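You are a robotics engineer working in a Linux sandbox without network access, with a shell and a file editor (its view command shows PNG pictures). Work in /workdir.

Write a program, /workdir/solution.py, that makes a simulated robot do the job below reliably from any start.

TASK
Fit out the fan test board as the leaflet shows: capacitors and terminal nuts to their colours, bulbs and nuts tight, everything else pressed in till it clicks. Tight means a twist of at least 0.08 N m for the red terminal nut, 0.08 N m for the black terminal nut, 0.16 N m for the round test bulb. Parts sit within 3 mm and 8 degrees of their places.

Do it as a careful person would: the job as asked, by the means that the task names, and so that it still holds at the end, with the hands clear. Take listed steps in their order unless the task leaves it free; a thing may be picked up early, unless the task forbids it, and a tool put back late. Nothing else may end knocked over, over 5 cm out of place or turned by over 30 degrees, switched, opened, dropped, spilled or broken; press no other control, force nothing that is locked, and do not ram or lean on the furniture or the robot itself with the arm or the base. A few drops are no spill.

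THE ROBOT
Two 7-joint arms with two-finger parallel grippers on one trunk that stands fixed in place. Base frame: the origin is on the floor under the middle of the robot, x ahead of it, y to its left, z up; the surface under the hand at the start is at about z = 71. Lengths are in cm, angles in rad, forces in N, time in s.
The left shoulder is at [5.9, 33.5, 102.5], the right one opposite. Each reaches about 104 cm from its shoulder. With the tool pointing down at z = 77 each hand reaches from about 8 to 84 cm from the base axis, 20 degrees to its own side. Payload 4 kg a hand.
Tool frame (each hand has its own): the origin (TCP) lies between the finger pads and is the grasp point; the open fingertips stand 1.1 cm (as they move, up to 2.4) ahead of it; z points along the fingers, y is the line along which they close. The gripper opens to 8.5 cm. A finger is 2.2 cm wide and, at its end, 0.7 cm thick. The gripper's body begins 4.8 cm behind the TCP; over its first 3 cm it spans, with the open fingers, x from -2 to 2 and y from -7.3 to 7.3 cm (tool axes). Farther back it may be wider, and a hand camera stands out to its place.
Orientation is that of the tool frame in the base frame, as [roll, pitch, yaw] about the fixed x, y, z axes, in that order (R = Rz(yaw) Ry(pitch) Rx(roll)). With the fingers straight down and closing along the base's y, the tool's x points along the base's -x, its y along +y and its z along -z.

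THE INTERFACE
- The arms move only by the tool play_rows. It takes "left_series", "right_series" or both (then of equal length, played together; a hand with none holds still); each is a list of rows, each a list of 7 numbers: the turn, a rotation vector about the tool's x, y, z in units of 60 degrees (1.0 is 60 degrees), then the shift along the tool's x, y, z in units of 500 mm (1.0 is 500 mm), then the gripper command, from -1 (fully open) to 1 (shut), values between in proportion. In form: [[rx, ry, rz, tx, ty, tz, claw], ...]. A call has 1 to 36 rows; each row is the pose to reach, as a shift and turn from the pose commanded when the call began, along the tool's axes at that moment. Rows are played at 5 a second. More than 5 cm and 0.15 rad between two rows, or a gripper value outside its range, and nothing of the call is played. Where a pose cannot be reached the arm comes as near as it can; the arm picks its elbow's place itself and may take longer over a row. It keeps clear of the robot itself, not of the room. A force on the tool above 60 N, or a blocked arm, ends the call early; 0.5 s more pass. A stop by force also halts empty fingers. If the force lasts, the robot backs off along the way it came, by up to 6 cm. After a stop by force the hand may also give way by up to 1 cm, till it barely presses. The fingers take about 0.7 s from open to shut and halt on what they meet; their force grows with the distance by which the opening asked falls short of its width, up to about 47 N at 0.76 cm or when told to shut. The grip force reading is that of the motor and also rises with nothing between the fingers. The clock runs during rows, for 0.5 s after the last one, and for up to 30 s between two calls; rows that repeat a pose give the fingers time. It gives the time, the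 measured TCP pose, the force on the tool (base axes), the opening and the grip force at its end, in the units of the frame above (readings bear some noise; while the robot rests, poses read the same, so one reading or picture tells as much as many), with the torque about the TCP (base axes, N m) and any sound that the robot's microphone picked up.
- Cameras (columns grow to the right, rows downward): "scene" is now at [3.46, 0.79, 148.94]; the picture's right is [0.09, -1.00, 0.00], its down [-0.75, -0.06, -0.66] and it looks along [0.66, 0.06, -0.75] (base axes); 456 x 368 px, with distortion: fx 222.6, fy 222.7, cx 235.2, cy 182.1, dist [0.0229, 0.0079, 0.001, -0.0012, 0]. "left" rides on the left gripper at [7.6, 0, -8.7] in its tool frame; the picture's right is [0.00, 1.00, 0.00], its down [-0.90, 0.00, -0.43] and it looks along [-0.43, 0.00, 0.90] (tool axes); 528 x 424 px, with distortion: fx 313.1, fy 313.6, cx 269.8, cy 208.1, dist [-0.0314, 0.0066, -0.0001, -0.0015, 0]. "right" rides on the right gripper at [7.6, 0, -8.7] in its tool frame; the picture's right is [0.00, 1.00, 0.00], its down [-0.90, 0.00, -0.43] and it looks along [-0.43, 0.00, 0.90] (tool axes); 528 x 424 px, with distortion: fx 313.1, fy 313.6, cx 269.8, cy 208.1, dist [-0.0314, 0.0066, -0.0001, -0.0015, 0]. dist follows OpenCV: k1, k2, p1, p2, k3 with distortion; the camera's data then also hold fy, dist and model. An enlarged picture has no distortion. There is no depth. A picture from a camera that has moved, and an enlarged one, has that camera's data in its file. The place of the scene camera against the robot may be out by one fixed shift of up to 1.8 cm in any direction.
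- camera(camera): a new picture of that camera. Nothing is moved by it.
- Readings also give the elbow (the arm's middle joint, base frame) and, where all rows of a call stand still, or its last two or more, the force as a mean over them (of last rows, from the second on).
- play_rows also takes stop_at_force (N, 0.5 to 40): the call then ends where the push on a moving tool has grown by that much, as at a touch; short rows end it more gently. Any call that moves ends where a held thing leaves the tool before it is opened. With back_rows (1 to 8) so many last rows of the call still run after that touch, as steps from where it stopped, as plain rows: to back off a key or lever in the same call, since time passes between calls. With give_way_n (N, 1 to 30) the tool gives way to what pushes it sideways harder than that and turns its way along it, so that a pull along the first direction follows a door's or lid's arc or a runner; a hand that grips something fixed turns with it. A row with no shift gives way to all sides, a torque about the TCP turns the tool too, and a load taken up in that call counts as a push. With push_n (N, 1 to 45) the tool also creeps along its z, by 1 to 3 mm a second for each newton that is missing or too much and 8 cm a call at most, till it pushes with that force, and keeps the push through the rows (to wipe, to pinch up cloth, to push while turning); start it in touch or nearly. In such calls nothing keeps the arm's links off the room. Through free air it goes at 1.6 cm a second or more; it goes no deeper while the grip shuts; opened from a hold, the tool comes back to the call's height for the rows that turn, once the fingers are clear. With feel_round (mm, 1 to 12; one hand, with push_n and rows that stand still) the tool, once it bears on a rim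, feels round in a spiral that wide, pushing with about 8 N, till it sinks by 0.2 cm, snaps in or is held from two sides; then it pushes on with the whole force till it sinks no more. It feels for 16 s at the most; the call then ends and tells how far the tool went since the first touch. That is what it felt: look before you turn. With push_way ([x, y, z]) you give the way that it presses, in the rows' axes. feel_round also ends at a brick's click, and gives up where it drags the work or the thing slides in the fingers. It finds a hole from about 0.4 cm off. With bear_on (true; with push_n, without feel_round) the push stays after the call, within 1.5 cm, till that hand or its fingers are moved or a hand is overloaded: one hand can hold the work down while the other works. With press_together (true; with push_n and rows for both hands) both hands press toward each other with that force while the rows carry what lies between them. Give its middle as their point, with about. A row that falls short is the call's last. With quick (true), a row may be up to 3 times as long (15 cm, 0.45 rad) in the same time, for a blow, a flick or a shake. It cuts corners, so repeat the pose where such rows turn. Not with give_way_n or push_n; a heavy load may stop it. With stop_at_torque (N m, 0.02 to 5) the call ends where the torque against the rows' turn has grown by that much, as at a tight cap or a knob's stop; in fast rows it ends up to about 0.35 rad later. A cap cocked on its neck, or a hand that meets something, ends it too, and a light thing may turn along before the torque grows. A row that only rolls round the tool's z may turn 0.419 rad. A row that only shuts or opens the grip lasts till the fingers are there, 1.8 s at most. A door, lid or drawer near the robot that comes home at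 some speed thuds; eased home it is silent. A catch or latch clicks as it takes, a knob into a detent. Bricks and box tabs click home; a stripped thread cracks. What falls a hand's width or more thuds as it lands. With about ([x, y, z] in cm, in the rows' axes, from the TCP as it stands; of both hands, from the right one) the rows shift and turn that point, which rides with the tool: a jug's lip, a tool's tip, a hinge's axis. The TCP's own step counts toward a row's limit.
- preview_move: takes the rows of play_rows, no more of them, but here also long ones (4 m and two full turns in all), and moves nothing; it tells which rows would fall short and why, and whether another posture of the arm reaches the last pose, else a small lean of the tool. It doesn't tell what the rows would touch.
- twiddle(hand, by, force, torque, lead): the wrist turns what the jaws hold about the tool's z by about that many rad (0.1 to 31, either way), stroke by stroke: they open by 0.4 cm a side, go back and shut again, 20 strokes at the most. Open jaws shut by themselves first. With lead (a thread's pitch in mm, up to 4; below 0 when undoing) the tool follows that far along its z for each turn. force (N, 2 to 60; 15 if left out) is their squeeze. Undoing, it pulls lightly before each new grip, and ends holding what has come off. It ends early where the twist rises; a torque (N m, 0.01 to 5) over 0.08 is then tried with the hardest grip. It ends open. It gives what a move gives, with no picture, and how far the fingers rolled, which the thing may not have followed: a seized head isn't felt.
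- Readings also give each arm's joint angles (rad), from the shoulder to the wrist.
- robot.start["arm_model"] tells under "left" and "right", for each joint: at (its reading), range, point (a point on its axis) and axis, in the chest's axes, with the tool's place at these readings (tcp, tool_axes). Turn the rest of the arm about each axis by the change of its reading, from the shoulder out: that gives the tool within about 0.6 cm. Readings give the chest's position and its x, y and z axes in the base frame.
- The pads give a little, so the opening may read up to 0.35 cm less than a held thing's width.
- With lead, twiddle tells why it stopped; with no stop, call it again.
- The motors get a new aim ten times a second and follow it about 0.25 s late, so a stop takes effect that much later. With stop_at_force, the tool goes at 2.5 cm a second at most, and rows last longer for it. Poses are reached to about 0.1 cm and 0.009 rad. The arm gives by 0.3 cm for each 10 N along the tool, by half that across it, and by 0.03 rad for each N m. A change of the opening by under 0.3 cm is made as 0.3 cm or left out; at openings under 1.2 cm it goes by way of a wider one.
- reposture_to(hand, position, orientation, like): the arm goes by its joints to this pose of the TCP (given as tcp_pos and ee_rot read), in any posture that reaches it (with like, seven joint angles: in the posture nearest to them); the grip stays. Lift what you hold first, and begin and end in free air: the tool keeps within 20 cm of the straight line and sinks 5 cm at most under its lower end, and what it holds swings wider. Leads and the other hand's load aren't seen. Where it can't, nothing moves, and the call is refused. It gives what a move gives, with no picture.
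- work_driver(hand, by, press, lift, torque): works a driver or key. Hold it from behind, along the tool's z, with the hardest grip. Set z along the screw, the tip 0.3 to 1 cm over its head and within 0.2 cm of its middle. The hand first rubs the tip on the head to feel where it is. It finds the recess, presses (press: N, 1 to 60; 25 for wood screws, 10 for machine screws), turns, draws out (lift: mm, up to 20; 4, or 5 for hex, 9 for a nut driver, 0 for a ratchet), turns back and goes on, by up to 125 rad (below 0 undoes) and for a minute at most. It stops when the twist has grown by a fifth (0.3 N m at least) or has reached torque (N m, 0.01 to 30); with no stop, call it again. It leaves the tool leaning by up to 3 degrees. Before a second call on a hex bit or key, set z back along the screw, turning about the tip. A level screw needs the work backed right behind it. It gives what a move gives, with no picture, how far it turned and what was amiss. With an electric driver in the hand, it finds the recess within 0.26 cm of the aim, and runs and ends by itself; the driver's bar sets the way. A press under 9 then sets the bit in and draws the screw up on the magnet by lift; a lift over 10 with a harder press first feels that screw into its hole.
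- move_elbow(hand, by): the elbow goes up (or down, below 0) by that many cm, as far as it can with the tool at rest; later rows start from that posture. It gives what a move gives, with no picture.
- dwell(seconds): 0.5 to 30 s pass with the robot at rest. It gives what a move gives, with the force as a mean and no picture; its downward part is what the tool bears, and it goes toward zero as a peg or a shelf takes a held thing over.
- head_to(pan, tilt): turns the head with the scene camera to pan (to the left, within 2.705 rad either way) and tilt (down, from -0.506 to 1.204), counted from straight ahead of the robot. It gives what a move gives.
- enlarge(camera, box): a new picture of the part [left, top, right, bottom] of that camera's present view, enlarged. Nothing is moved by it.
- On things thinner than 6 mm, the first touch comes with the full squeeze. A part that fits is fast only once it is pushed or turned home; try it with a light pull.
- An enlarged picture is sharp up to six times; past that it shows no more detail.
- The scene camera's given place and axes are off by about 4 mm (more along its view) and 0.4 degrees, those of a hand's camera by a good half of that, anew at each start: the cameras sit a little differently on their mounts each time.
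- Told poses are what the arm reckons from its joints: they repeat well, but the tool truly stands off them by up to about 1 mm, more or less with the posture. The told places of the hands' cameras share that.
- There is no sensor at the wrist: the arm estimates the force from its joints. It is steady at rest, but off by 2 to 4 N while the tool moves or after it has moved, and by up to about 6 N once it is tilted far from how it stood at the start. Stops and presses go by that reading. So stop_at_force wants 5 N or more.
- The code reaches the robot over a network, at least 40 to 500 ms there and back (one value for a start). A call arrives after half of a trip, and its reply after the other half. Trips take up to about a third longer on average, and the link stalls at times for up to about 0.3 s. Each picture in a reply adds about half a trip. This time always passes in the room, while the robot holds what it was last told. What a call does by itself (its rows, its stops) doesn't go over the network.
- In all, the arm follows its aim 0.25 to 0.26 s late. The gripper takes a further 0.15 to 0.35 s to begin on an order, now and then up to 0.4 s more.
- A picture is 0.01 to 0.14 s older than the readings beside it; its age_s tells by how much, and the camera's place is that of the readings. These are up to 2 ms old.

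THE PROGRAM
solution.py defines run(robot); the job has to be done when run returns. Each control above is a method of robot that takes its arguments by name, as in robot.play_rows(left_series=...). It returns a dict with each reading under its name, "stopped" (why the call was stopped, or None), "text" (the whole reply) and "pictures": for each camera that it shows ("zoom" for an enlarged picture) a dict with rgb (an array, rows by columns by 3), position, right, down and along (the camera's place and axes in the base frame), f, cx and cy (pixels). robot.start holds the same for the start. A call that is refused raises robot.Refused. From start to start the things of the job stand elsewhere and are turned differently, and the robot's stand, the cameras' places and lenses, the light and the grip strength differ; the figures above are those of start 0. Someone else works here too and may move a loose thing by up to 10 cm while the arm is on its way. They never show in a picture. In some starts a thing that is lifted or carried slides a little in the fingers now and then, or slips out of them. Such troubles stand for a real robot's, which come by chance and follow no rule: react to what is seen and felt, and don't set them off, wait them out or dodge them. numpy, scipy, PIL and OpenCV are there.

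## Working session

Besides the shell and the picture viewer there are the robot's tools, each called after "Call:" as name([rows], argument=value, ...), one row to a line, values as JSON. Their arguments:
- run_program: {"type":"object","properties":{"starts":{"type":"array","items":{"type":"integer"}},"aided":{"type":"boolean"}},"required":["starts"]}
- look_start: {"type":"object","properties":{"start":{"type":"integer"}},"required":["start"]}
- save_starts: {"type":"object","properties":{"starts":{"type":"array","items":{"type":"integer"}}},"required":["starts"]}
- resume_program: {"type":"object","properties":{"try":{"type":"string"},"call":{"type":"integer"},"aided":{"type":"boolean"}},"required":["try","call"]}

Start 0 reads:
time: 0.0
left_tcp_pos: [50.19, 20.72, 105.95]
left_ee_rot: [3.142, 0.0, 3.141]
left_contact_force: [0.0, 0.0, 0.0]
left_moment: [0.0, 0.0, 0.0]
left_gripper_width: 8.51
left_grasp_force: 0.1
left_joint angles: [-0.197, 0.457, -0.75, 1.351, 0.307, 1.452, 2.604]
left_elbow: [23.69, 37.29, 140.41]
right_tcp_pos: [47.58, -26.43, 103.0]
right_ee_rot: [3.141, 0.002, 3.138]
right_contact_force: [-0.3, 0.1, 0.5]
right_moment: [0.01, -0.02, 0.0]
right_gripper_width: 8.51
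right_grasp_force: 0.1
right_joint angles: [-0.637, 0.653, -1.391, 1.545, 0.644, 1.484, 2.365]
right_elbow: [25.5, -48.8, 136.31]
chest position: [-0.01, -0.01, 102.49]
chest axes: [[1.0, -0.0002, 0.0], [0.0002, 1.0, 0.0], [0.0, 0.0, 1.0]]
head pan, tilt: [0.087, 0.848]
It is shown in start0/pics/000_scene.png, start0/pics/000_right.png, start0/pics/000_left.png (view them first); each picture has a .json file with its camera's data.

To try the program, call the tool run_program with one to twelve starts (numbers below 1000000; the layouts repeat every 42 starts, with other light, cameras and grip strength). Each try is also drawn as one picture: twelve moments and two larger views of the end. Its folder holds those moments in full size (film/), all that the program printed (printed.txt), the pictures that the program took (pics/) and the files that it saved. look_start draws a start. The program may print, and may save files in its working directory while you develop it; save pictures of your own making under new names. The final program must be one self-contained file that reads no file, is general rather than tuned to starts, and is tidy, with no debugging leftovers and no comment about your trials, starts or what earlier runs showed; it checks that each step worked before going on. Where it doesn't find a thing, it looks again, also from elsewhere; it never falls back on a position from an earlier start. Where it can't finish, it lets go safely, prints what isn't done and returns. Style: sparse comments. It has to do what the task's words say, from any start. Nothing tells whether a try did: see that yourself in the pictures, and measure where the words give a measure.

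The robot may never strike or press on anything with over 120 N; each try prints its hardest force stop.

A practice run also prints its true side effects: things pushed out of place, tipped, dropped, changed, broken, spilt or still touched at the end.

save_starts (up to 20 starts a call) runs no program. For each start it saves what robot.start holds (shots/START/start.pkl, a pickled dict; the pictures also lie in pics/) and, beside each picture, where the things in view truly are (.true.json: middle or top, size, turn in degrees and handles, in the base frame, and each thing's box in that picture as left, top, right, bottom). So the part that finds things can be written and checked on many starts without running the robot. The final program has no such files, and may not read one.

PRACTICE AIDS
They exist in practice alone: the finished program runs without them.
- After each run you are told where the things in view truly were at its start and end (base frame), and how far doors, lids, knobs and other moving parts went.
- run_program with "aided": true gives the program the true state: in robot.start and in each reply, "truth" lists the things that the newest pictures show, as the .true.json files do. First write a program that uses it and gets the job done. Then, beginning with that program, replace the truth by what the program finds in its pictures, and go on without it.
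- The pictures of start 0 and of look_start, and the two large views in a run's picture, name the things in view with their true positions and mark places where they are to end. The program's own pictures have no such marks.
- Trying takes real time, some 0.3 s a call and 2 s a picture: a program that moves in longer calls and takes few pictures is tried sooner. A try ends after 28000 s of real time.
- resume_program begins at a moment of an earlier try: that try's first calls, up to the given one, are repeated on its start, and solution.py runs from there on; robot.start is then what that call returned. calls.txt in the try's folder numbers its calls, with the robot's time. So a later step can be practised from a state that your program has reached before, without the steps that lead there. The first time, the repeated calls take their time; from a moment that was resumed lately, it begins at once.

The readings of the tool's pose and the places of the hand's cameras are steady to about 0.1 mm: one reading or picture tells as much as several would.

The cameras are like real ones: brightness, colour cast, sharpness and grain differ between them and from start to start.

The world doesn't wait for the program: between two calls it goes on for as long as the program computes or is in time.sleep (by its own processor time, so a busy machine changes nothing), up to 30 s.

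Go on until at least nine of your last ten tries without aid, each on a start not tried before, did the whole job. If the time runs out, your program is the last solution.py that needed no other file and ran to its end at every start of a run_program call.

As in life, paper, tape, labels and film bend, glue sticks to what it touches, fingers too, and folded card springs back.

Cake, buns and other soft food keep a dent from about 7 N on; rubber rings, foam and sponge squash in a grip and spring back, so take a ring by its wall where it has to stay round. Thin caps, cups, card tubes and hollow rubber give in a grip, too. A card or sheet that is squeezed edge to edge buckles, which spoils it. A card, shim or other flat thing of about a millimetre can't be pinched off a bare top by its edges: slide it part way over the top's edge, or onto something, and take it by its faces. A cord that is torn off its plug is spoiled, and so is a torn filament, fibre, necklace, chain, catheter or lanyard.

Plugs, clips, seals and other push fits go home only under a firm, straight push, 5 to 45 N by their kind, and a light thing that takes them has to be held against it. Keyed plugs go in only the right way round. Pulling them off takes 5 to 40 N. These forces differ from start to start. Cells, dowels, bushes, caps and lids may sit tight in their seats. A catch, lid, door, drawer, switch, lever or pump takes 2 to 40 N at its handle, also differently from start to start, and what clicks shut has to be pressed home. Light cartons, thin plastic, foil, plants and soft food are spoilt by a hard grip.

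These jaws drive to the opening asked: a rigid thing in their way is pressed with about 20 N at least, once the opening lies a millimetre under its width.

```bash
cd /workdir && ls -laR . | head -50 && for f in start0/pics/*.json; do echo $f; cat $f; echo; done; nproc; free -g; python3 -c "import cv2, scipy, numpy; print(cv2.__version__, scipy.__version__, numpy.__version__)"; python3 --version
```

```text
.:
total 16
drwxr-xr-x  4 agent agent 4096 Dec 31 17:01 .
drwxr-xr-x 22 root  root  4096 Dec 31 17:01 ..
drwxr-xr-x  2 agent agent 4096 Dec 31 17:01 pics
drwxr-xr-x  3 agent agent 4096 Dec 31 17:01 start0

./pics:
total 8
drwxr-xr-x 2 agent agent 4096 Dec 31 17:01 .
drwxr-xr-x 4 agent agent 4096 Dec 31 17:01 ..

./start0:
total 12
drwxr-xr-x 3 agent agent 4096 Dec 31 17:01 .
drwxr-xr-x 4 agent agent 4096 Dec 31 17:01 ..
drwxr-xr-x 2 agent agent 4096 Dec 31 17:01 pics

./start0/pics:
total 880
drwxr-xr-x 2 agent agent   4096 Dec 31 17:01 .
drwxr-xr-x 3 agent agent   4096 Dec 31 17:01 ..
-rw-r--r-- 1 agent agent    274 Jan  1  1970 000_left.json
-rw-r--r-- 1 agent agent 324747 Jan  1  1970 000_left.png
-rw-r--r-- 1 agent agent    275 Jan  1  1970 000_right.json
-rw-r--r-- 1 agent agent 291980 Jan  1  1970 000_right.png
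-rw-r--r-- 1 agent agent    270 Jan  1  1970 000_scene.json
-rw-r--r-- 1 agent agent 255141 Jan  1  1970 000_scene.png
start0/pics/000_left.json
{"position": [42.72, 20.61, 114.55], "right": [-0.0006, 1.0, -0.0001], "down": [0.9026, 0.0006, 0.4304], "along": [0.4304, 0.0002, -0.9026], "f": 313.1, "cx": 269.8, "cy": 208.1, "fy": 313.6, "dist": [-0.0314, 0.0066, -0.0001, -0.0015, 0], "model": "radial", "age_s": 0.034}
start0/pics/000_right.json
{"position": [40.03, -26.47, 111.6], "right": [0.0026, 1.0, -0.0001], "down": [0.9021, -0.0024, 0.4314], "along": [0.4314, -0.0012, -0.9021], "f": 313.1, "cx": 269.8, "cy": 208.1, "fy": 313.6, "dist": [-0.0314, 0.0066, -0.0001, -0.0015, 0], "model": "radial", "age_s": 0.043}
start0/pics/000_scene.json
{"position": [3.46, 0.79, 148.94], "right": [0.0863, -0.9963, 0.0], "down": [-0.7479, -0.0648, -0.6607], "along": [0.6582, 0.057, -0.7507], "f": 222.6, "cx": 235.2, "cy": 182.1, "fy": 222.7, "dist": [0.0229, 0.0079, 0.001, -0.0012, 0], "model": "radial", "age_s": 0.036}
2
               total        used        free      shared  buff/cache   available
Mem:               3           0           3           0           0           3
Swap:              0           0           0
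4.12.0 1.16.1 2.3.5
Python 3.13.15
```

View /workdir/start0/pics/000_scene.png

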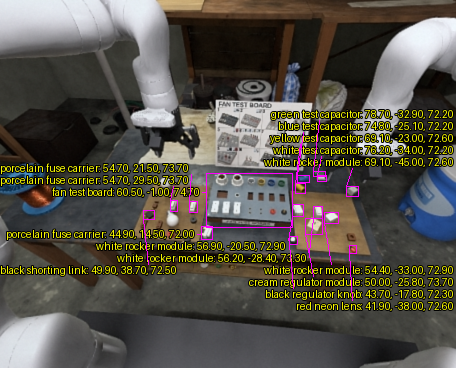

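View /workdir/start0/pics/000_right.png

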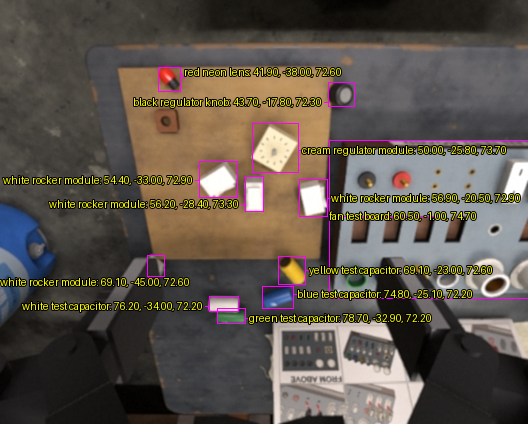

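View /workdir/start0/pics/000_left.png

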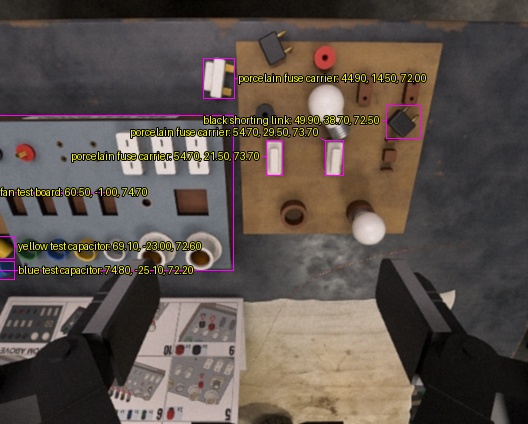

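Call:
save_starts(starts=[0,1,2,3,4,5,6,7,8,9,10,11,12,13,14,15,16,17,18,19])

```text
shots/0: start.pkl, pics/000_scene.true.json, pics/000_right.true.json, pics/000_left.true.json
shots/1: start.pkl, pics/000_scene.true.json, pics/000_right.true.json, pics/000_left.true.json
shots/2: start.pkl, pics/000_scene.true.json, pics/000_right.true.json, pics/000_left.true.json
shots/3: start.pkl, pics/000_scene.true.json, pics/000_right.true.json, pics/000_left.true.json
shots/4: start.pkl, pics/000_scene.true.json, pics/000_right.true.json, pics/000_left.true.json
shots/5: start.pkl, pics/000_scene.true.json, pics/000_right.true.json, pics/000_left.true.json
shots/6: start.pkl, pics/000_scene.true.json, pics/000_right.true.json, pics/000_left.true.json
shots/7: start.pkl, pics/000_scene.true.json, pics/000_right.true.json, pics/000_left.true.json
shots/8: start.pkl, pics/000_scene.true.json, pics/000_right.true.json, pics/000_left.true.json
shots/9: start.pkl, pics/000_scene.true.json, pics/000_right.true.json, pics/000_left.true.json
shots/10: start.pkl, pics/000_scene.true.json, pics/000_right.true.json, pics/000_left.true.json
shots/11: start.pkl, pics/000_scene.true.json, pics/000_right.true.json, pics/000_left.true.json
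shots/12: start.pkl, pics/000_scene.true.json, pics/000_right.true.json, pics/000_left.true.json
shots/13: start.pkl, pics/000_scene.true.json, pics/000_right.true.json, pics/000_left.true.json
shots/14: start.pkl, pics/000_scene.true.json, pics/000_right.true.json, pics/000_left.true.json
shots/15: start.pkl, pics/000_scene.true.json, pics/000_right.true.json, pics/000_left.true.json
shots/16: start.pkl, pics/000_scene.true.json, pics/000_right.true.json, pics/000_left.true.json
shots/17: start.pkl, pics/000_scene.true.json, pics/000_right.true.json, pics/000_left.true.json
shots/18: start.pkl, pics/000_scene.true.json, pics/000_right.true.json, pics/000_left.true.json
shots/19: start.pkl, pics/000_scene.true.json, pics/000_right.true.json, pics/000_left.true.json
```

Call:
look_start(start=1)

```text
time: 0.0
left_tcp_pos: [53.33, 33.55, 99.25]
left_ee_rot: [-3.141, 0.002, -3.142]
left_contact_force: [0.2, -0.1, -0.2]
left_moment: [0.02, 0.03, 0.0]
left_gripper_width: 8.51
left_grasp_force: 0.1
left_joint angles: [-0.653, 0.716, -1.189, 1.45, 0.663, 1.415, 2.594]
left_elbow: [27.0, 50.2, 134.6]
right_tcp_pos: [52.71, -12.91, 99.43]
right_ee_rot: [3.142, -0.002, 3.14]
right_contact_force: [0.0, 0.0, 0.0]
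right_moment: [0.0, 0.01, 0.0]
right_gripper_width: 8.51
right_grasp_force: 0.1
right_joint angles: [0.08, 0.579, -0.564, 1.323, 0.305, 1.325, 2.494]
right_elbow: [28.81, -31.79, 137.9]
chest position: [-0.0, -0.02, 102.49]
chest axes: [[1.0, 0.0, 0.0], [0.0, 1.0, 0.0], [0.0, 0.0, 1.0]]
head pan, tilt: [-0.028, 0.951]
pictures: runs/002_start1/pics/000_scene.png, runs/002_start1/pics/000_right.png, runs/002_start1/pics/000_left.png
```

```bash
cd /workdir && ls -R shots/0 runs; for c in scene left right; do echo $c; cat shots/0/pics/000_$c.true.json; echo; done; python3 -c "
import pickle
d=pickle.load(open('shots/0/start.pkl','rb'))
for k,v in d.items():
    if k!='pictures': print(k, v)
    else:
        for c,p in v.items(): print(c, {a:(b if a!='rgb' else b.shape) for a,b in p.items()})
"
```

```text
runs:
002_start1

runs/002_start1:
pics

runs/002_start1/pics:
000_left.json
000_left.png
000_right.json
000_right.png
000_scene.json
000_scene.png

shots/0:
pics
start.pkl

shots/0/pics:
000_left.json
000_left.png
000_left.true.json
000_right.json
000_right.png
000_right.true.json
000_scene.json
000_scene.png
000_scene.true.json
scene
{"time_s": 0.0, "things": [{"name": "fan test board", "centre": [60.5, -1.0, 74.7], "size": [32.0, 22.0, 7.5], "yaw": -90.0, "tilt": 0, "foot_top_z": [71.0, 78.5], "box": [206, 173, 292, 227]}, {"name": "white rocker module", "centre": [56.9, -20.5, 72.9], "size": [2.2, 4.0, 3.1], "yaw": 101.0, "tilt": 90, "foot_top_z": [71.8, 74.0], "box": [292, 204, 303, 216]}, {"name": "white rocker module", "centre": [56.2, -28.4, 73.3], "size": [2.2, 4.0, 3.1], "yaw": -90.0, "tilt": 0, "foot_top_z": [71.8, 74.9], "box": [313, 206, 322, 218]}, {"name": "white rocker module", "centre": [54.4, -33.0, 72.9], "size": [2.2, 4.0, 3.1], "yaw": 37.0, "tilt":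 90, "foot_top_z": [71.8, 74.0], "box": [324, 212, 338, 223]}, {"name": "white rocker module", "centre": [69.1, -45.0, 72.6], "size": [2.2, 4.0, 3.1], "yaw": -49.0, "tilt": 90, "foot_top_z": [71.0, 74.1], "box": [346, 186, 358, 196]}, {"name": "cream regulator module", "centre": [50.0, -25.8, 73.7], "size": [4.4, 4.0, 3.8], "yaw": -30.0, "tilt": 0, "foot_top_z": [71.8, 75.6], "box": [305, 218, 322, 234]}, {"name": "black regulator knob", "centre": [43.7, -17.8, 72.3], "size": [2.6, 2.6, 1.8], "yaw": -19.0, "tilt": 26, "foot_top_z": [70.8, 73.9], "box": [289, 236, 297, 244]}, {"name": "red neon lens", "centre": [41.9, -38.0, 72.6], "size": [1.7, 1.7, 2.6], "yaw": -53.0, "tilt": 90, "foot_top_z": [71.6, 73.6], "box": [349, 245, 356, 253]}, {"name": "white test capacitor", "centre": [76.2, -34.0, 72.2], "size": [2.4, 2.4, 4.6], "yaw": -2.0, "tilt": 90, "foot_top_z": [70.5, 73.8], "box": [317, 175, 326, 181]}, {"name": "yellow test capacitor", "centre": [69.1, -23.0, 72.6], "size": [2.4, 2.4, 4.6], "yaw": -26.0, "tilt": 77, "foot_top_z": [70.7, 74.6], "box": [295, 183, 305, 193]}, {"name": "blue test capacitor", "centre": [74.8, -25.1, 72.2], "size": [2.4, 2.4, 4.6], "yaw": -158.0, "tilt": 90, "foot_top_z": [70.5, 73.9], "box": [297, 175, 309, 182]}, {"name": "green test capacitor", "centre": [78.7, -32.9, 72.2], "size": [2.4, 2.4, 4.6], "yaw": 176.0, "tilt": 90, "foot_top_z": [70.9, 73.5], "box": [313, 171, 325, 176]}, {"name": "porcelain fuse carrier", "centre": [44.9, 14.5, 72.0], "size": [2.0, 4.6, 3.5], "yaw": -101.0, "tilt": 90, "foot_top_z": [71.0, 73.0], "box": [201, 226, 212, 239]}, {"name": "porcelain fuse carrier", "centre": [54.7, 29.5, 73.7], "size": [2.0, 4.6, 3.5], "yaw": -90.0, "tilt": 0, "foot_top_z": [72.0, 75.5], "box": [170, 200, 177, 211]}, {"name": "porcelain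 fuse carrier", "centre": [54.7, 21.5, 73.7], "size": [2.0, 4.6, 3.5], "yaw": -90.0, "tilt": 0, "foot_top_z": [72.0, 75.5], "box": [189, 201, 197, 212]}, {"name": "black shorting link", "centre": [49.9, 38.7, 72.5], "size": [1.4, 3.2, 3.5], "yaw": 153.0, "tilt": 90, "foot_top_z": [71.8, 73.2], "box": [143, 210, 154, 219]}]}
left
{"time_s": 0.0, "things": [{"name": "fan test board", "centre": [60.5, -1.0, 74.7], "size": [32.0, 22.0, 7.5], "yaw": -90.0, "tilt": 0, "foot_top_z": [71.0, 78.5], "box": [-3, 115, 233, 270]}, {"name": "white rocker module", "centre": [56.9, -20.5, 72.9], "size": [2.2, 4.0, 3.1], "yaw": 101.0, "tilt": 90, "foot_top_z": [71.8, 74.0]}, {"name": "white rocker module", "centre": [56.2, -28.4, 73.3], "size": [2.2, 4.0, 3.1], "yaw": -90.0, "tilt": 0, "foot_top_z": [71.8, 74.9]}, {"name": "white rocker module", "centre": [54.4, -33.0, 72.9], "size": [2.2, 4.0, 3.1], "yaw": 37.0, "tilt": 90, "foot_top_z": [71.8, 74.0]}, {"name": "white rocker module", "centre": [69.1, -45.0, 72.6], "size": [2.2, 4.0, 3.1], "yaw": -49.0, "tilt": 90, "foot_top_z": [71.0, 74.1]}, {"name": "cream regulator module", "centre": [50.0, -25.8, 73.7], "size": [4.4, 4.0, 3.8], "yaw": -30.0, "tilt": 0, "foot_top_z": [71.8, 75.6]}, {"name": "black regulator knob", "centre": [43.7, -17.8, 72.3], "size": [2.6, 2.6, 1.8], "yaw": -19.0, "tilt": 26, "foot_top_z": [70.8, 73.9]}, {"name": "red neon lens", "centre": [41.9, -38.0, 72.6], "size": [1.7, 1.7, 2.6], "yaw": -53.0, "tilt": 90, "foot_top_z": [71.6, 73.6]}, {"name": "white test capacitor", "centre": [76.2, -34.0, 72.2], "size": [2.4, 2.4, 4.6], "yaw": -2.0, "tilt": 90, "foot_top_z": [70.5, 73.8]}, {"name": "yellow test capacitor", "centre": [69.1, -23.0, 72.6], "size": [2.4, 2.4, 4.6], "yaw": -26.0, "tilt": 77, "foot_top_z": [70.7, 74.6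], "box": [-3, 236, 14, 258]}, {"name": "blue test capacitor", "centre": [74.8, -25.1, 72.2], "size": [2.4, 2.4, 4.6], "yaw": -158.0, "tilt": 90, "foot_top_z": [70.5, 73.9], "box": [-3, 261, 14, 279]}, {"name": "green test capacitor", "centre": [78.7, -32.9, 72.2], "size": [2.4, 2.4, 4.6], "yaw": 176.0, "tilt": 90, "foot_top_z": [70.9, 73.5]}, {"name": "porcelain fuse carrier", "centre": [44.9, 14.5, 72.0], "size": [2.0, 4.6, 3.5], "yaw": -101.0, "tilt": 90, "foot_top_z": [71.0, 73.0], "box": [203, 58, 234, 98]}, {"name": "porcelain fuse carrier", "centre": [54.7, 29.5, 73.7], "size": [2.0, 4.6, 3.5], "yaw": -90.0, "tilt": 0, "foot_top_z": [72.0, 75.5], "box": [325, 140, 343, 175]}, {"name": "porcelain fuse carrier", "centre": [54.7, 21.5, 73.7], "size": [2.0, 4.6, 3.5], "yaw": -90.0, "tilt": 0, "foot_top_z": [72.0, 75.5], "box": [266, 140, 282, 175]}, {"name": "black shorting link", "centre": [49.9, 38.7, 72.5], "size": [1.4, 3.2, 3.5], "yaw": 153.0, "tilt": 90, "foot_top_z": [71.8, 73.2], "box": [386, 105, 420, 138]}]}
right
{"time_s": 0.0, "things": [{"name": "fan test board", "centre": [60.5, -1.0, 74.7], "size": [32.0, 22.0, 7.5], "yaw": -90.0, "tilt": 0, "foot_top_z": [71.0, 78.5], "box": [329, 140, 541, 298]}, {"name": "white rocker module", "centre": [56.9, -20.5, 72.9], "size": [2.2, 4.0, 3.1], "yaw": 101.0, "tilt": 90, "foot_top_z": [71.8, 74.0], "box": [299, 179, 327, 216]}, {"name": "white rocker module", "centre": [56.2, -28.4, 73.3], "size": [2.2, 4.0, 3.1], "yaw": -90.0, "tilt": 0, "foot_top_z": [71.8, 74.9], "box": [245, 176, 263, 211]}, {"name": "white rocker module", "centre": [54.4, -33.0, 72.9], "size": [2.2, 4.0, 3.1], "yaw": 37.0, "tilt": 90, "foot_top_z": [71.8, 74.0], "box": [199, 161, 237, 197]}, {"name": "white rocker module", "centre": [69.1, -45.0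, 72.6], "size": [2.2, 4.0, 3.1], "yaw": -49.0, "tilt": 90, "foot_top_z": [71.0, 74.1], "box": [147, 255, 164, 276]}, {"name": "cream regulator module", "centre": [50.0, -25.8, 73.7], "size": [4.4, 4.0, 3.8], "yaw": -30.0, "tilt": 0, "foot_top_z": [71.8, 75.6], "box": [252, 123, 298, 172]}, {"name": "black regulator knob", "centre": [43.7, -17.8, 72.3], "size": [2.6, 2.6, 1.8], "yaw": -19.0, "tilt": 26, "foot_top_z": [70.8, 73.9], "box": [328, 82, 354, 106]}, {"name": "red neon lens", "centre": [41.9, -38.0, 72.6], "size": [1.7, 1.7, 2.6], "yaw": -53.0, "tilt": 90, "foot_top_z": [71.6, 73.6], "box": [158, 67, 180, 91]}, {"name": "white test capacitor", "centre": [76.2, -34.0, 72.2], "size": [2.4, 2.4, 4.6], "yaw": -2.0, "tilt": 90, "foot_top_z": [70.5, 73.8], "box": [209, 296, 238, 311]}, {"name": "yellow test capacitor", "centre": [69.1, -23.0, 72.6], "size": [2.4, 2.4, 4.6], "yaw": -26.0, "tilt": 77, "foot_top_z": [70.7, 74.6], "box": [278, 256, 305, 284]}, {"name": "blue test capacitor", "centre": [74.8, -25.1, 72.2], "size": [2.4, 2.4, 4.6], "yaw": -158.0, "tilt": 90, "foot_top_z": [70.5, 73.9], "box": [262, 286, 293, 308]}, {"name": "green test capacitor", "centre": [78.7, -32.9, 72.2], "size": [2.4, 2.4, 4.6], "yaw": 176.0, "tilt": 90, "foot_top_z": [70.9, 73.5], "box": [217, 308, 245, 323]}, {"name": "porcelain fuse carrier", "centre": [44.9, 14.5, 72.0], "size": [2.0, 4.6, 3.5], "yaw": -101.0, "tilt": 90, "foot_top_z": [71.0, 73.0]}, {"name": "porcelain fuse carrier", "centre": [54.7, 29.5, 73.7], "size": [2.0, 4.6, 3.5], "yaw": -90.0, "tilt": 0, "foot_top_z": [72.0, 75.5]}, {"name": "porcelain fuse carrier", "centre": [54.7, 21.5, 73.7], "size": [2.0, 4.6, 3.5], "yaw": -90.0, "tilt": 0, "foot_top_z": [72.0, 75.5]}, {"name": "black shorting link", "centre": [49.9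, 38.7, 72.5], "size": [1.4, 3.2, 3.5], "yaw": 153.0, "tilt": 90, "foot_top_z": [71.8, 73.2]}]}
stopped None
text time: 0.0
left_tcp_pos: [50.19, 20.72, 105.95]
left_ee_rot: [3.142, 0.0, 3.141]
left_contact_force: [0.0, 0.0, 0.0]
left_moment: [0.0, 0.0, 0.0]
left_gripper_width: 8.51
left_grasp_force: 0.1
left_joint angles: [-0.197, 0.457, -0.75, 1.351, 0.307, 1.452, 2.604]
left_elbow: [23.69, 37.29, 140.41]
right_tcp_pos: [47.58, -26.43, 103.0]
right_ee_rot: [3.141, 0.002, 3.138]
right_contact_force: [-0.3, 0.1, 0.5]
right_moment: [0.01, -0.02, 0.0]
right_gripper_width: 8.51
right_grasp_force: 0.1
right_joint angles: [-0.637, 0.653, -1.391, 1.545, 0.644, 1.484, 2.365]
right_elbow: [25.5, -48.8, 136.31]
chest position: [-0.01, -0.01, 102.49]
chest axes: [[1.0, -0.0002, 0.0], [0.0002, 1.0, 0.0], [0.0, 0.0, 1.0]]
head pan, tilt: [0.087, 0.848]
time 0.0
left_tcp_pos [50.19, 20.72, 105.95]
left_ee_rot [3.142, 0.0, 3.141]
left_contact_force [0.0, 0.0, 0.0]
left_moment [0.0, 0.0, 0.0]
left_gripper_width 8.51
left_grasp_force 0.1
left_joint angles [-0.197, 0.457, -0.75, 1.351, 0.307, 1.452, 2.604]
left_elbow [23.69, 37.29, 140.41]
right_tcp_pos [47.58, -26.43, 103.0]
right_ee_rot [3.141, 0.002, 3.138]
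right_contact_force [-0.3, 0.1, 0.5]
right_moment [0.01, -0.02, 0.0]
right_gripper_width 8.51
right_grasp_force 0.1
right_joint angles [-0.637, 0.653, -1.391, 1.545, 0.644, 1.484, 2.365]
right_elbow [25.5, -48.8, 136.31]
chest position [-0.01, -0.01, 102.49]
chest axes [[1.0, -0.0002, 0.0], [0.0002, 1.0, 0.0], [0.0, 0.0, 1.0]]
head pan, tilt [0.087, 0.848]
scene {'position': array([  3.46,   0.79, 148.94]), 'right': array([ 0.0863, -0.9963,  0.    ]), 'down': array([-0.7479, -0.0648, -0.6607]), 'along': array([ 0.6582,  0.057 , -0.7507]), 'f': 222.6, 'cx': 235.2, 'cy': 182.1, 'fy': 222.7, 'dist': array([ 0.0229,  0.0079,  0.001 , -0.0012,  0.    ]), 'model': 'radial', 'age_s': 0.036, 'rgb': (368, 456, 3)}
right {'position': array([ 40.03, -26.47, 111.6 ]), 'right': array([ 2.6e-03,  1.0e+00, -1.0e-04]), 'down': array([ 0.9021, -0.0024,  0.4314]), 'along': array([ 0.4314, -0.0012, -0.9021]), 'f': 313.1, 'cx': 269.8, 'cy': 208.1, 'fy': 313.6, 'dist': array([-0.0314,  0.0066, -0.0001, -0.0015,  0.    ]), 'model': 'radial', 'age_s': 0.043, 'rgb': (424, 528, 3)}
left {'position': array([ 42.72,  20.61, 114.55]), 'right': array([-6.e-04,  1.e+00, -1.e-04]), 'down': array([9.026e-01, 6.000e-04, 4.304e-01]), 'along': array([ 4.304e-01,  2.000e-04, -9.026e-01]), 'f': 313.1, 'cx': 269.8, 'cy': 208.1, 'fy': 313.6, 'dist': array([-0.0314,  0.0066, -0.0001, -0.0015,  0.    ]), 'model': 'radial', 'age_s': 0.034, 'rgb': (424, 528, 3)}
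arm_model {'left': {'at': [-0.19792, 0.4564, -0.75067, 1.35054, 0.30753, 1.45176, 2.60421], 'range': [[-3.05433, 3.05433], [-2.19911, 2.19911], [-3.05433, 3.05433], [0.03491, 2.53073], [-3.05433, 3.05433], [-2.04204, 2.04204], [-3.05433, 3.05433]], 'point': [[6.0, 33.0, -12.84], [5.89, 33.53, 0.0], [14.86, 35.98, 18.88], [23.66, 37.26, 37.96], [41.16, 26.15, 35.69], [50.19, 20.75, 34.43], [50.18, 20.73, 17.69]], 'axis': [[0.0, 0.0, -1.0], [-0.1966, 0.9805, 0.0], [0.4322, 0.0867, 0.8976], [0.4566, 0.8373, -0.3007], [0.8533, -0.5078, -0.1183], [0.5114, 0.8593, -0.0001], [0.0004, -0.0003, -1.0]], 'slides': [False, False, False, False, False, False, False], 'tcp': [50.19, 20.73, 3.48], 'tool_axes': [[-1.0, -0.0006, -0.0004], [-0.0006, 1.0, -0.0003], [0.0004, -0.0003, -1.0]]}, 'right': {'at': [-0.63722, 0.65206, -1.39103, 1.54392, 0.64385, 1.48283, 2.36475], 'range': [[-3.05433, 3.05433], [-2.19911, 2.19911], [-3.05433, 3.05433], [0.03491, 2.53073], [-3.05433, 3.05433], [-2.04204, 2.04204], [-3.05433, 3.05433]], 'point': [[6.0, -33.0, -12.84], [5.68, -33.43, 0.0], [15.56, -41.54, 16.72], [25.49, -48.75, 33.82], [40.01, -33.85, 32.39], [47.54, -26.46, 31.47], [47.55, -26.45, 14.72]], 'axis': [[0.0, 0.0, 1.0], [0.5949, 0.8038, 0.0], [-0.4878, 0.3611, -0.7948], [-0.5221, 0.609, 0.5971], [-0.7125, -0.6963, 0.0871], [-0.699, 0.7151, -0.001], [-0.0013, 0.0002, 1.0]], 'slides': [False, False, False, False, False, False, False], 'tcp': [47.57, -26.45, 0.51], 'tool_axes': [[-1.0, 0.0028, -0.0013], [0.0028, 1.0, -0.0002], [0.0013, -0.0002, -1.0]]}}
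```

View /workdir/runs/002_start1/pics/000_scene.png

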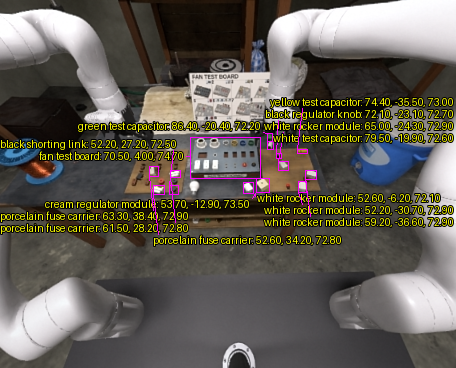

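```bash
cd /workdir && cat > solution.py <<'EOF'
import numpy as np
def run(robot):
    r = robot.enlarge(camera="scene", box=[210, 95, 315, 170])
    print(r["text"])
    print({k:v for k,v in r["pictures"]["zoom"].items() if k!='rgb'}, r["pictures"]["zoom"]["rgb"].shape)
    r = robot.enlarge(camera="scene", box=[200, 165, 300, 235])
    r = robot.enlarge(camera="right", box=[270, 310, 440, 424])
    print({k:v for k,v in r["pictures"]["zoom"].items() if k!='rgb'}, r["pictures"]["zoom"]["rgb"].shape)
    r = robot.enlarge(camera="left", box=[0, 100, 240, 280])
    r = robot.enlarge(camera="left", box=[230, 20, 450, 250])
    r = robot.enlarge(camera="right", box=[110, 50, 370, 330])
    print(r["text"])
    print(r.get("truth"))
EOF
python3 - <<'EOF'
import json,glob
for s in range(20):
    names={}
    for c in ['scene','left','right']:
        for t in json.load(open(f'/workdir/shots/{s}/pics/000_{c}.true.json'))['things']:
            names[(t['name'],tuple(t['centre']))]=t
    print('---',s)
    for t in names.values(): print('  ',t['name'],t['centre'],t['size'],t['yaw'],t['tilt'],t['foot_top_z'], {k:v for k,v in t.items() if k not in ('name','centre','size','yaw','tilt','foot_top_z','box')} or '')
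    if s>=5: break
EOF
```

```text
--- 0
   fan test board [60.5, -1.0, 74.7] [32.0, 22.0, 7.5] -90.0 0 [71.0, 78.5] 
   white rocker module [56.9, -20.5, 72.9] [2.2, 4.0, 3.1] 101.0 90 [71.8, 74.0] 
   white rocker module [56.2, -28.4, 73.3] [2.2, 4.0, 3.1] -90.0 0 [71.8, 74.9] 
   white rocker module [54.4, -33.0, 72.9] [2.2, 4.0, 3.1] 37.0 90 [71.8, 74.0] 
   white rocker module [69.1, -45.0, 72.6] [2.2, 4.0, 3.1] -49.0 90 [71.0, 74.1] 
   cream regulator module [50.0, -25.8, 73.7] [4.4, 4.0, 3.8] -30.0 0 [71.8, 75.6] 
   black regulator knob [43.7, -17.8, 72.3] [2.6, 2.6, 1.8] -19.0 26 [70.8, 73.9] 
   red neon lens [41.9, -38.0, 72.6] [1.7, 1.7, 2.6] -53.0 90 [71.6, 73.6] 
   white test capacitor [76.2, -34.0, 72.2] [2.4, 2.4, 4.6] -2.0 90 [70.5, 73.8] 
   yellow test capacitor [69.1, -23.0, 72.6] [2.4, 2.4, 4.6] -26.0 77 [70.7, 74.6] 
   blue test capacitor [74.8, -25.1, 72.2] [2.4, 2.4, 4.6] -158.0 90 [70.5, 73.9] 
   green test capacitor [78.7, -32.9, 72.2] [2.4, 2.4, 4.6] 176.0 90 [70.9, 73.5] 
   porcelain fuse carrier [44.9, 14.5, 72.0] [2.0, 4.6, 3.5] -101.0 90 [71.0, 73.0] 
   porcelain fuse carrier [54.7, 29.5, 73.7] [2.0, 4.6, 3.5] -90.0 0 [72.0, 75.5] 
   porcelain fuse carrier [54.7, 21.5, 73.7] [2.0, 4.6, 3.5] -90.0 0 [72.0, 75.5] 
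   black shorting link [49.9, 38.7, 72.5] [1.4, 3.2, 3.5] 153.0 90 [71.8, 73.2] 
--- 1
   fan test board [70.5, 4.0, 74.7] [32.0, 22.0, 7.5] -90.0 0 [71.0, 78.5] 
   white rocker module [52.6, -6.2, 72.1] [2.2, 4.0, 3.1] -64.0 90 [71.0, 73.2] 
   white rocker module [65.0, -24.3, 72.9] [2.2, 4.0, 3.1] -68.0 90 [71.8, 74.0] 
   white rocker module [52.2, -30.7, 72.9] [2.2, 4.0, 3.1] 135.0 90 [71.8, 74.0] 
   white rocker module [59.2, -36.6, 72.9] [2.2, 4.0, 3.1] -20.0 90 [71.8, 74.0] 
   cream regulator module [53.7, -12.9, 73.5] [4.4, 4.0, 3.8] 25.0 15 [71.0, 76.1] 
   black regulator knob [72.1, -23.1, 72.7] [2.6, 2.6, 1.8] 79.0 0 [71.8, 73.6] 
   red neon lens [52.6, -24.6, 72.6] [1.7, 1.7, 2.6] 81.0 90 [71.6, 73.6] 
   white test capacitor [79.5, -19.9, 72.6] [2.4, 2.4, 4.6] -51.0 78 [70.8, 74.4] 
   yellow test capacitor [74.4, -35.5, 73.0] [2.4, 2.4, 4.6] 178.0 90 [71.8, 74.2] 
   blue test capacitor [86.7, -28.6, 72.2] [2.4, 2.4, 4.6] 101.0 90 [71.0, 73.4] 
   green test capacitor [86.4, -20.4, 72.2] [2.4, 2.4, 4.6] -13.0 90 [71.0, 73.4] 
   porcelain fuse carrier [63.3, 38.4, 72.9] [2.0, 4.6, 3.5] 107.0 101 [71.6, 74.2] 
   porcelain fuse carrier [61.5, 28.2, 72.8] [2.0, 4.6, 3.5] -164.0 90 [71.8, 73.8] 
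   porcelain fuse carrier [52.6, 34.2, 72.8] [2.0, 4.6, 3.5] 151.0 90 [71.8, 73.8] 
   black shorting link [52.2, 27.2, 72.5] [1.4, 3.2, 3.5] 161.0 90 [71.8, 73.2] 
--- 2
   fan test board [55.5, 9.0, 74.7] [32.0, 22.0, 7.5] -90.0 0 [71.0, 78.5] 
   white rocker module [51.2, -12.2, 73.3] [2.2, 4.0, 3.1] -90.0 0 [71.8, 74.9] 
   white rocker module [51.2, -18.4, 73.3] [2.2, 4.0, 3.1] -90.0 0 [71.8, 74.9] 
   white rocker module [51.4, -29.1, 72.9] [2.2, 4.0, 3.1] -67.0 90 [71.8, 74.0] 
   white rocker module [35.2, -19.5, 72.8] [2.2, 4.0, 3.1] -180.0 87 [71.0, 74.5] 
   cream regulator module [37.1, -4.3, 72.9] [4.4, 4.0, 3.8] 154.0 0 [71.0, 74.8] 
   black regulator knob [40.7, -18.7, 72.7] [2.6, 2.6, 1.8] -146.0 0 [71.8, 73.6] 
   red neon lens [38.6, -28.0, 72.6] [1.7, 1.7, 2.6] -87.0 90 [71.6, 73.6] 
   white test capacitor [61.0, -10.7, 73.0] [2.4, 2.4, 4.6] -62.0 90 [71.3, 74.7] 
   yellow test capacitor [69.2, -14.8, 72.2] [2.4, 2.4, 4.6] -18.0 90 [71.0, 73.4] 
   blue test capacitor [65.4, -30.7, 72.2] [2.4, 2.4, 4.6] 68.0 90 [71.0, 73.4] 
   green test capacitor [59.7, -23.3, 73.0] [2.4, 2.4, 4.6] 17.0 90 [71.5, 74.5] 
   porcelain fuse carrier [41.9, 47.3, 72.9] [2.0, 4.6, 3.5] -65.0 99 [71.6, 74.2] 
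   porcelain fuse carrier [49.2, 39.7, 73.7] [2.0, 4.6, 3.5] -89.0 0 [72.0, 75.5] 
   porcelain fuse carrier [49.4, 31.7, 73.7] [2.0, 4.6, 3.5] -89.0 0 [72.0, 75.5] 
   black shorting link [40.6, 24.3, 71.7] [1.4, 3.2, 3.5] 125.0 90 [71.0, 72.4] 
--- 3
   fan test board [70.5, -1.0, 74.7] [32.0, 22.0, 7.5] -90.0 0 [71.0, 78.5] 
   white rocker module [63.6, -26.3, 72.9] [2.2, 4.0, 3.1] -79.0 90 [71.8, 74.0] 
   white rocker module [56.9, -26.2, 72.9] [2.2, 4.0, 3.1] -6.0 90 [71.8, 74.0] 
   white rocker module [67.1, -34.2, 72.9] [2.2, 4.0, 3.1] -95.0 90 [71.8, 74.0] 
   white rocker module [70.1, -41.1, 72.9] [2.2, 4.0, 3.1] 11.0 90 [71.8, 74.0] 
   cream regulator module [52.3, -16.6, 73.4] [4.4, 4.0, 3.8] 37.0 10 [71.0, 75.7] 
   black regulator knob [61.6, -34.1, 72.7] [2.6, 2.6, 1.8] -127.0 0 [71.8, 73.6] 
   red neon lens [51.7, -29.7, 72.6] [1.7, 1.7, 2.6] 70.0 90 [71.6, 73.6] 
   white test capacitor [88.2, -29.3, 72.2] [2.4, 2.4, 4.6] 0.0 90 [70.9, 73.5] 
   yellow test capacitor [73.3, -31.4, 73.0] [2.4, 2.4, 4.6] 120.0 90 [71.7, 74.3] 
   blue test capacitor [79.4, -33.4, 72.6] [2.4, 2.4, 4.6] 54.0 103 [70.8, 74.5] 
   green test capacitor [81.6, -19.5, 72.2] [2.4, 2.4, 4.6] 2.0 90 [70.6, 73.8] 
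   porcelain fuse carrier [64.7, 37.5, 73.7] [2.0, 4.6, 3.5] -90.0 0 [72.0, 75.5] 
   porcelain fuse carrier [52.1, 20.6, 72.8] [2.0, 4.6, 3.5] -176.0 90 [71.8, 73.8] 
   porcelain fuse carrier [61.6, 22.3, 72.8] [2.0, 4.6, 3.5] 142.0 90 [71.8, 73.8] 
   black shorting link [53.4, 36.9, 72.5] [1.4, 3.2, 3.5] 130.0 90 [71.8, 73.2] 
--- 4
   fan test board [70.5, -1.0, 74.7] [32.0, 22.0, 7.5] -90.0 0 [71.0, 78.5] 
   white rocker module [60.4, -37.9, 72.9] [2.2, 4.0, 3.1] 140.0 90 [71.8, 74.0] 
   white rocker module [54.8, -12.8, 72.1] [2.2, 4.0, 3.1] 136.0 90 [71.0, 73.2] 
   white rocker module [56.6, -28.1, 72.9] [2.2, 4.0, 3.1] 106.0 90 [71.8, 74.0] 
   white rocker module [76.3, -42.0, 72.9] [2.2, 4.0, 3.1] -25.0 90 [71.8, 74.0] 
   cream regulator module [53.6, -21.4, 73.7] [4.4, 4.0, 3.8] 59.0 0 [71.8, 75.6] 
   black regulator knob [51.7, -37.0, 72.7] [2.6, 2.6, 1.8] 75.0 0 [71.8, 73.6] 
   red neon lens [51.5, -30.8, 72.6] [1.7, 1.7, 2.6] 80.0 90 [71.6, 73.6] 
   white test capacitor [84.5, -20.9, 72.2] [2.4, 2.4, 4.6] -51.0 90 [71.0, 73.4] 
   yellow test capacitor [82.5, -25.7, 72.2] [2.4, 2.4, 4.6] -126.0 90 [70.7, 73.7] 
   blue test capacitor [80.9, -35.4, 72.2] [2.4, 2.4, 4.6] 174.0 90 [71.0, 73.4] 
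   green test capacitor [85.1, -29.7, 72.2] [2.4, 2.4, 4.6] 48.0 90 [71.0, 73.4] 
   porcelain fuse carrier [64.7, 37.5, 73.7] [2.0, 4.6, 3.5] -90.0 0 [72.0, 75.5] 
   porcelain fuse carrier [64.7, 29.5, 73.7] [2.0, 4.6, 3.5] -90.0 0 [72.0, 75.5] 
   porcelain fuse carrier [57.2, 19.5, 72.8] [2.0, 4.6, 3.5] -128.0 90 [71.8, 73.8] 
   black shorting link [56.2, 39.0, 73.6] [1.4, 3.2, 3.5] -90.0 0 [71.9, 75.4] 
--- 5
   fan test board [65.5, 9.0, 74.7] [32.0, 22.0, 7.5] -90.0 0 [71.0, 78.5] 
   white rocker module [53.6, -11.1, 72.9] [2.2, 4.0, 3.1] -133.0 90 [71.8, 74.0] 
   white rocker module [50.9, -18.3, 72.9] [2.2, 4.0, 3.1] 144.0 90 [71.8, 74.0] 
   white rocker module [60.4, -10.0, 72.9] [2.2, 4.0, 3.1] 81.0 90 [71.8, 74.0] 
   white rocker module [47.0, -34.0, 72.9] [2.2, 4.0, 3.1] -127.0 90 [71.8, 74.0] 
   cream regulator module [46.7, -8.1, 73.6] [4.4, 4.0, 3.8] -145.0 16 [71.0, 76.2] 
   black regulator knob [48.9, -1.4, 71.9] [2.6, 2.6, 1.8] -17.0 0 [71.0, 72.8] 
   red neon lens [58.7, -27.2, 72.6] [1.7, 1.7, 2.6] 71.0 90 [71.8, 73.5] 
   white test capacitor [81.7, -12.5, 72.2] [2.4, 2.4, 4.6] -37.0 90 [70.9, 73.5] 
   yellow test capacitor [78.2, -12.9, 72.2] [2.4, 2.4, 4.6] 160.0 90 [70.5, 73.8] 
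   blue test capacitor [69.1, -24.5, 73.0] [2.4, 2.4, 4.6] 56.0 90 [71.8, 74.2] 
   green test capacitor [75.7, -25.1, 72.2] [2.4, 2.4, 4.6] -159.0 90 [71.0, 73.4] 
   porcelain fuse carrier [56.3, 49.2, 73.0] [2.0, 4.6, 3.5] 87.0 105 [71.5, 74.4] 
   porcelain fuse carrier [56.1, 40.1, 72.9] [2.0, 4.6, 3.5] 147.0 102 [71.6, 74.3] 
   porcelain fuse carrier [48.0, 21.4, 72.0] [2.0, 4.6, 3.5] 106.0 90 [71.0, 73.0] 
   black shorting link [51.2, 49.0, 73.6] [1.4, 3.2, 3.5] -90.0 0 [71.9, 75.4] 
```

Call:
run_program(starts=[0], aided=true)

```text
start 0: the program ran to its end; ended at 1 s after 6 calls; force stops 0; side effects: none; picture: runs/003_start0/film.png
truly, at the start (base frame, cm): fan test board middle [60.5, -1.0, 74.7], turned -90.0 degrees; white rocker module middle [56.9, -20.5, 72.9], turned 101.0 degrees; white rocker module middle [56.2, -28.4, 73.3], turned -90.0 degrees; white rocker module middle [54.4, -33.0, 72.9], turned 37.0 degrees; white rocker module middle [69.1, -45.0, 72.6], turned -49.0 degrees; cream regulator module middle [50.0, -25.8, 73.7], turned -30.0 degrees; black regulator knob middle [43.7, -17.8, 72.3], turned -19.0 degrees; red neon lens middle [41.9, -38.0, 72.6], turned -53.0 degrees; white test capacitor middle [76.2, -34.0, 72.2], turned -2.0 degrees; yellow test capacitor middle [69.1, -23.0, 72.6], turned -26.0 degrees; blue test capacitor middle [74.8, -25.1, 72.2], turned -158.0 degrees; green test capacitor middle [78.7, -32.9, 72.2], turned 176.0 degrees; porcelain fuse carrier middle [44.9, 14.5, 72.0], turned -101.0 degrees; porcelain fuse carrier middle [54.7, 29.5, 73.7], turned -90.0 degrees; porcelain fuse carrier middle [54.7, 21.5, 73.7], turned -90.0 degrees; black shorting link middle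 [49.9, 38.7, 72.5], turned 153.0 degrees
truly, at the end (base frame, cm): fan test board middle [60.5, -1.0, 74.7], turned -90.0 degrees; white rocker module middle [56.9, -20.5, 72.9], turned 101.0 degrees; white rocker module middle [56.2, -28.4, 73.3], turned -90.0 degrees; white rocker module middle [54.4, -33.0, 72.9], turned 37.0 degrees; white rocker module middle [69.1, -45.0, 72.6], turned -49.0 degrees; cream regulator module middle [50.0, -25.8, 73.7], turned -30.0 degrees; black regulator knob middle [43.7, -17.8, 72.3], turned -19.0 degrees; red neon lens middle [41.9, -38.0, 72.6], turned -53.0 degrees; white test capacitor middle [76.2, -34.0, 72.2], turned -2.0 degrees; yellow test capacitor middle [69.1, -23.0, 72.6], turned -26.0 degrees; blue test capacitor middle [74.8, -25.1, 72.2], turned -158.0 degrees; green test capacitor middle [78.7, -32.9, 72.2], turned 176.0 degrees; porcelain fuse carrier middle [44.9, 14.5, 72.0], turned -101.0 degrees; porcelain fuse carrier middle [54.7, 29.5, 73.7], turned -90.0 degrees; porcelain fuse carrier middle [54.7, 21.5, 73.7], turned -90.0 degrees; black shorting link middle [49.9, 38.7, 72.5], turned 153.0 degrees
.0e-04]), 'down': array([ 0.9021, -0.0021,  0.4314]), 'along': array([ 0.4314, -0.0011, -0.9021]), 'f': 948.4, 'cx': -0.9, 'cy': -252.7, 'age_s': 0.043} (425, 528, 3)
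1.50 times; it has an f, cx and cy of its own
[{'name': 'fan test board', 'centre': [60.5, -1.0, 74.7], 'size': [32.0, 22.0, 7.5], 'yaw': -90.0, 'tilt': 0, 'foot_top_z': [71.0, 78.5]}, {'name': 'white rocker module', 'centre': [56.9, -20.5, 72.9], 'size': [2.2, 4.0, 3.1], 'yaw': 101.0, 'tilt': 90, 'foot_top_z': [71.8, 74.0]}, {'name': 'white rocker module', 'centre': [56.2, -28.4, 73.3], 'size': [2.2, 4.0, 3.1], 'yaw': -90.0, 'tilt': 0, 'foot_top_z': [71.8, 74.9]}, {'name': 'white rocker module', 'centre': [54.4, -33.0, 72.9], 'size': [2.2, 4.0, 3.1], 'yaw': 37.0, 'tilt': 90, 'foot_top_z': [71.8, 74.0]}, {'name': 'white rocker module', 'centre': [69.1, -45.0, 72.6], 'size': [2.2, 4.0, 3.1], 'yaw': -49.0, 'tilt': 90, 'foot_top_z': [71.0, 74.1]}, {'name': 'cream regulator module', 'centre': [50.0, -25.8, 73.7], 'size': [4.4, 4.0, 3.8], 'yaw': -30.0, 'tilt': 0, 'foot_top_z': [71.8, 75.6]}, {'name': 'black regulator knob', 'centre': [43.7, -17.8, 72.3], 'size': [2.6, 2.6, 1.8], 'yaw': -19.0, 'tilt': 26, 'foot_top_z': [70.8, 73.9]}, {'name': 'red neon lens', 'centre': [41.9, -38.0, 72.6], 'size': [1.7, 1.7, 2.6], 'yaw': -53.0, 'tilt': 90, 'foot_top_z': [71.6, 73.6]}, {'name': 'white test capacitor', 'centre': [76.2, -34.0, 72.2], 'size': [2.4, 2.4, 4.6], 'yaw': -2.0, 'tilt': 90, 'foot_top_z': [70.5, 73.8]}, {'name': 'yellow test capacitor', 'centre': [69.1, -23.0, 72.6], 'size': [2.4, 2.4, 4.6], 'yaw': -26.0, 'tilt': 77, 'foot_top_z': [70.7, 74.6]}, {'name': 'blue test capacitor', 'centre': [74.8, -25.1, 72.2], 'size': [2.4, 2.4, 4.6], 'yaw': -158.0, 'tilt': 90, 'foot_top_z': [70.5, 73.9]}, {'name': 'green test capacitor', 'centre': [78.7, -32.9, 72.2], 'size': [2.4, 2.4, 4.6], 'yaw': 176.0, 'tilt': 90, 'foot_top_z': [70.9, 73.5]}, {'name': 'porcelain fuse carrier', 'centre':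 [44.9, 14.5, 72.0], 'size': [2.0, 4.6, 3.5], 'yaw': -101.0, 'tilt': 90, 'foot_top_z': [71.0, 73.0]}, {'name': 'porcelain fuse carrier', 'centre': [54.7, 29.5, 73.7], 'size': [2.0, 4.6, 3.5], 'yaw': -90.0, 'tilt': 0, 'foot_top_z': [72.0, 75.5]}, {'name': 'porcelain fuse carrier', 'centre': [54.7, 21.5, 73.7], 'size': [2.0, 4.6, 3.5], 'yaw': -90.0, 'tilt': 0, 'foot_top_z': [72.0, 75.5]}, {'name': 'black shorting link', 'centre': [49.9, 38.7, 72.5], 'size': [1.4, 3.2, 3.5], 'yaw': 153.0, 'tilt': 90, 'foot_top_z': [71.8, 73.2]}]
```

```bash
cd /workdir && ls -R runs/003_start0 | head -60; cat runs/003_start0/calls.txt; head -c 1500 runs/003_start0/printed.txt
```

```text
runs/003_start0:
calls.txt
film
film.png
pics
printed.txt
solution.py

runs/003_start0/film:
00_0s.png
01_0s.png
02_0s.png
03_0s.png
04_0s.png
05_0s.png
06_1s.png
07_1s.png
08_1s.png
09_1s.png
10_1s.png
11_1s.png

runs/003_start0/pics:
000_left.json
000_left.png
000_right.json
000_right.png
000_scene.json
000_scene.png
001_zoom.json
001_zoom.png
002_zoom.json
002_zoom.png
003_zoom.json
003_zoom.png
004_zoom.json
004_zoom.png
005_zoom.json
005_zoom.png
006_zoom.json
006_zoom.png
1 0.1 s enlarge
2 0.2 s enlarge
3 0.4 s enlarge
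4 0.6 s enlarge
5 0.7 s enlarge
6 0.9 s enlarge
4.35 times; it has an f, cx and cy of its own
{'position': array([  3.46,   0.79, 148.94]), 'right': array([ 0.0865, -0.9963,  0.    ]), 'down': array([-0.7479, -0.0649, -0.6607]), 'along': array([ 0.6582,  0.0571, -0.7507]), 'f': 968.3, 'cx': 109.3, 'cy': 401.2, 'age_s': 0.039} (373, 456, 3)
{'position': array([ 40.03, -26.46, 111.6 ]), 'right': array([ 2.4e-03,  1.0e+00, -1.0e-04]), 'down': array([ 0.9021, -0.0021,  0.4314]), 'along': array([ 0.4314, -0.0011, -0.9021]), 'f': 948.4, 'cx': -0.9, 'cy': -252.7, 'age_s': 0.043} (425, 528, 3)
1.50 times; it has an f, cx and cy of its own
[{'name': 'fan test board', 'centre': [60.5, -1.0, 74.7], 'size': [32.0, 22.0, 7.5], 'yaw': -90.0, 'tilt': 0, 'foot_top_z': [71.0, 78.5]}, {'name': 'white rocker module', 'centre': [56.9, -20.5, 72.9], 'size': [2.2, 4.0, 3.1], 'yaw': 101.0, 'tilt': 90, 'foot_top_z': [71.8, 74.0]}, {'name': 'white rocker module', 'centre': [56.2, -28.4, 73.3], 'size': [2.2, 4.0, 3.1], 'yaw': -90.0, 'tilt': 0, 'foot_top_z': [71.8, 74.9]}, {'name': 'white rocker module', 'centre': [54.4, -33.0, 72.9], 'size': [2.2, 4.0, 3.1], 'yaw': 37.0, 'tilt': 90, 'foot_top_z': [71.8, 74.0]}, {'name': 'white rocker module', 'centre': [69.1, -45.0, 72.6], 'size': [2.2, 4.0, 3.1], 'yaw': -49.0, 'tilt': 90, 'foot_top_z': [71.0, 74.1]}, {'name': 'cream regulator module', 'centre': [50.0, -25.8, 73.7], 'size': [4.4, 4.0, 3.8], 'yaw': -30.0, 'tilt': 0, 'foot_top_z': [71.8, 75.6]}, {'name': 'black regulator knob', 'centre': [43.7, -17.8
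```

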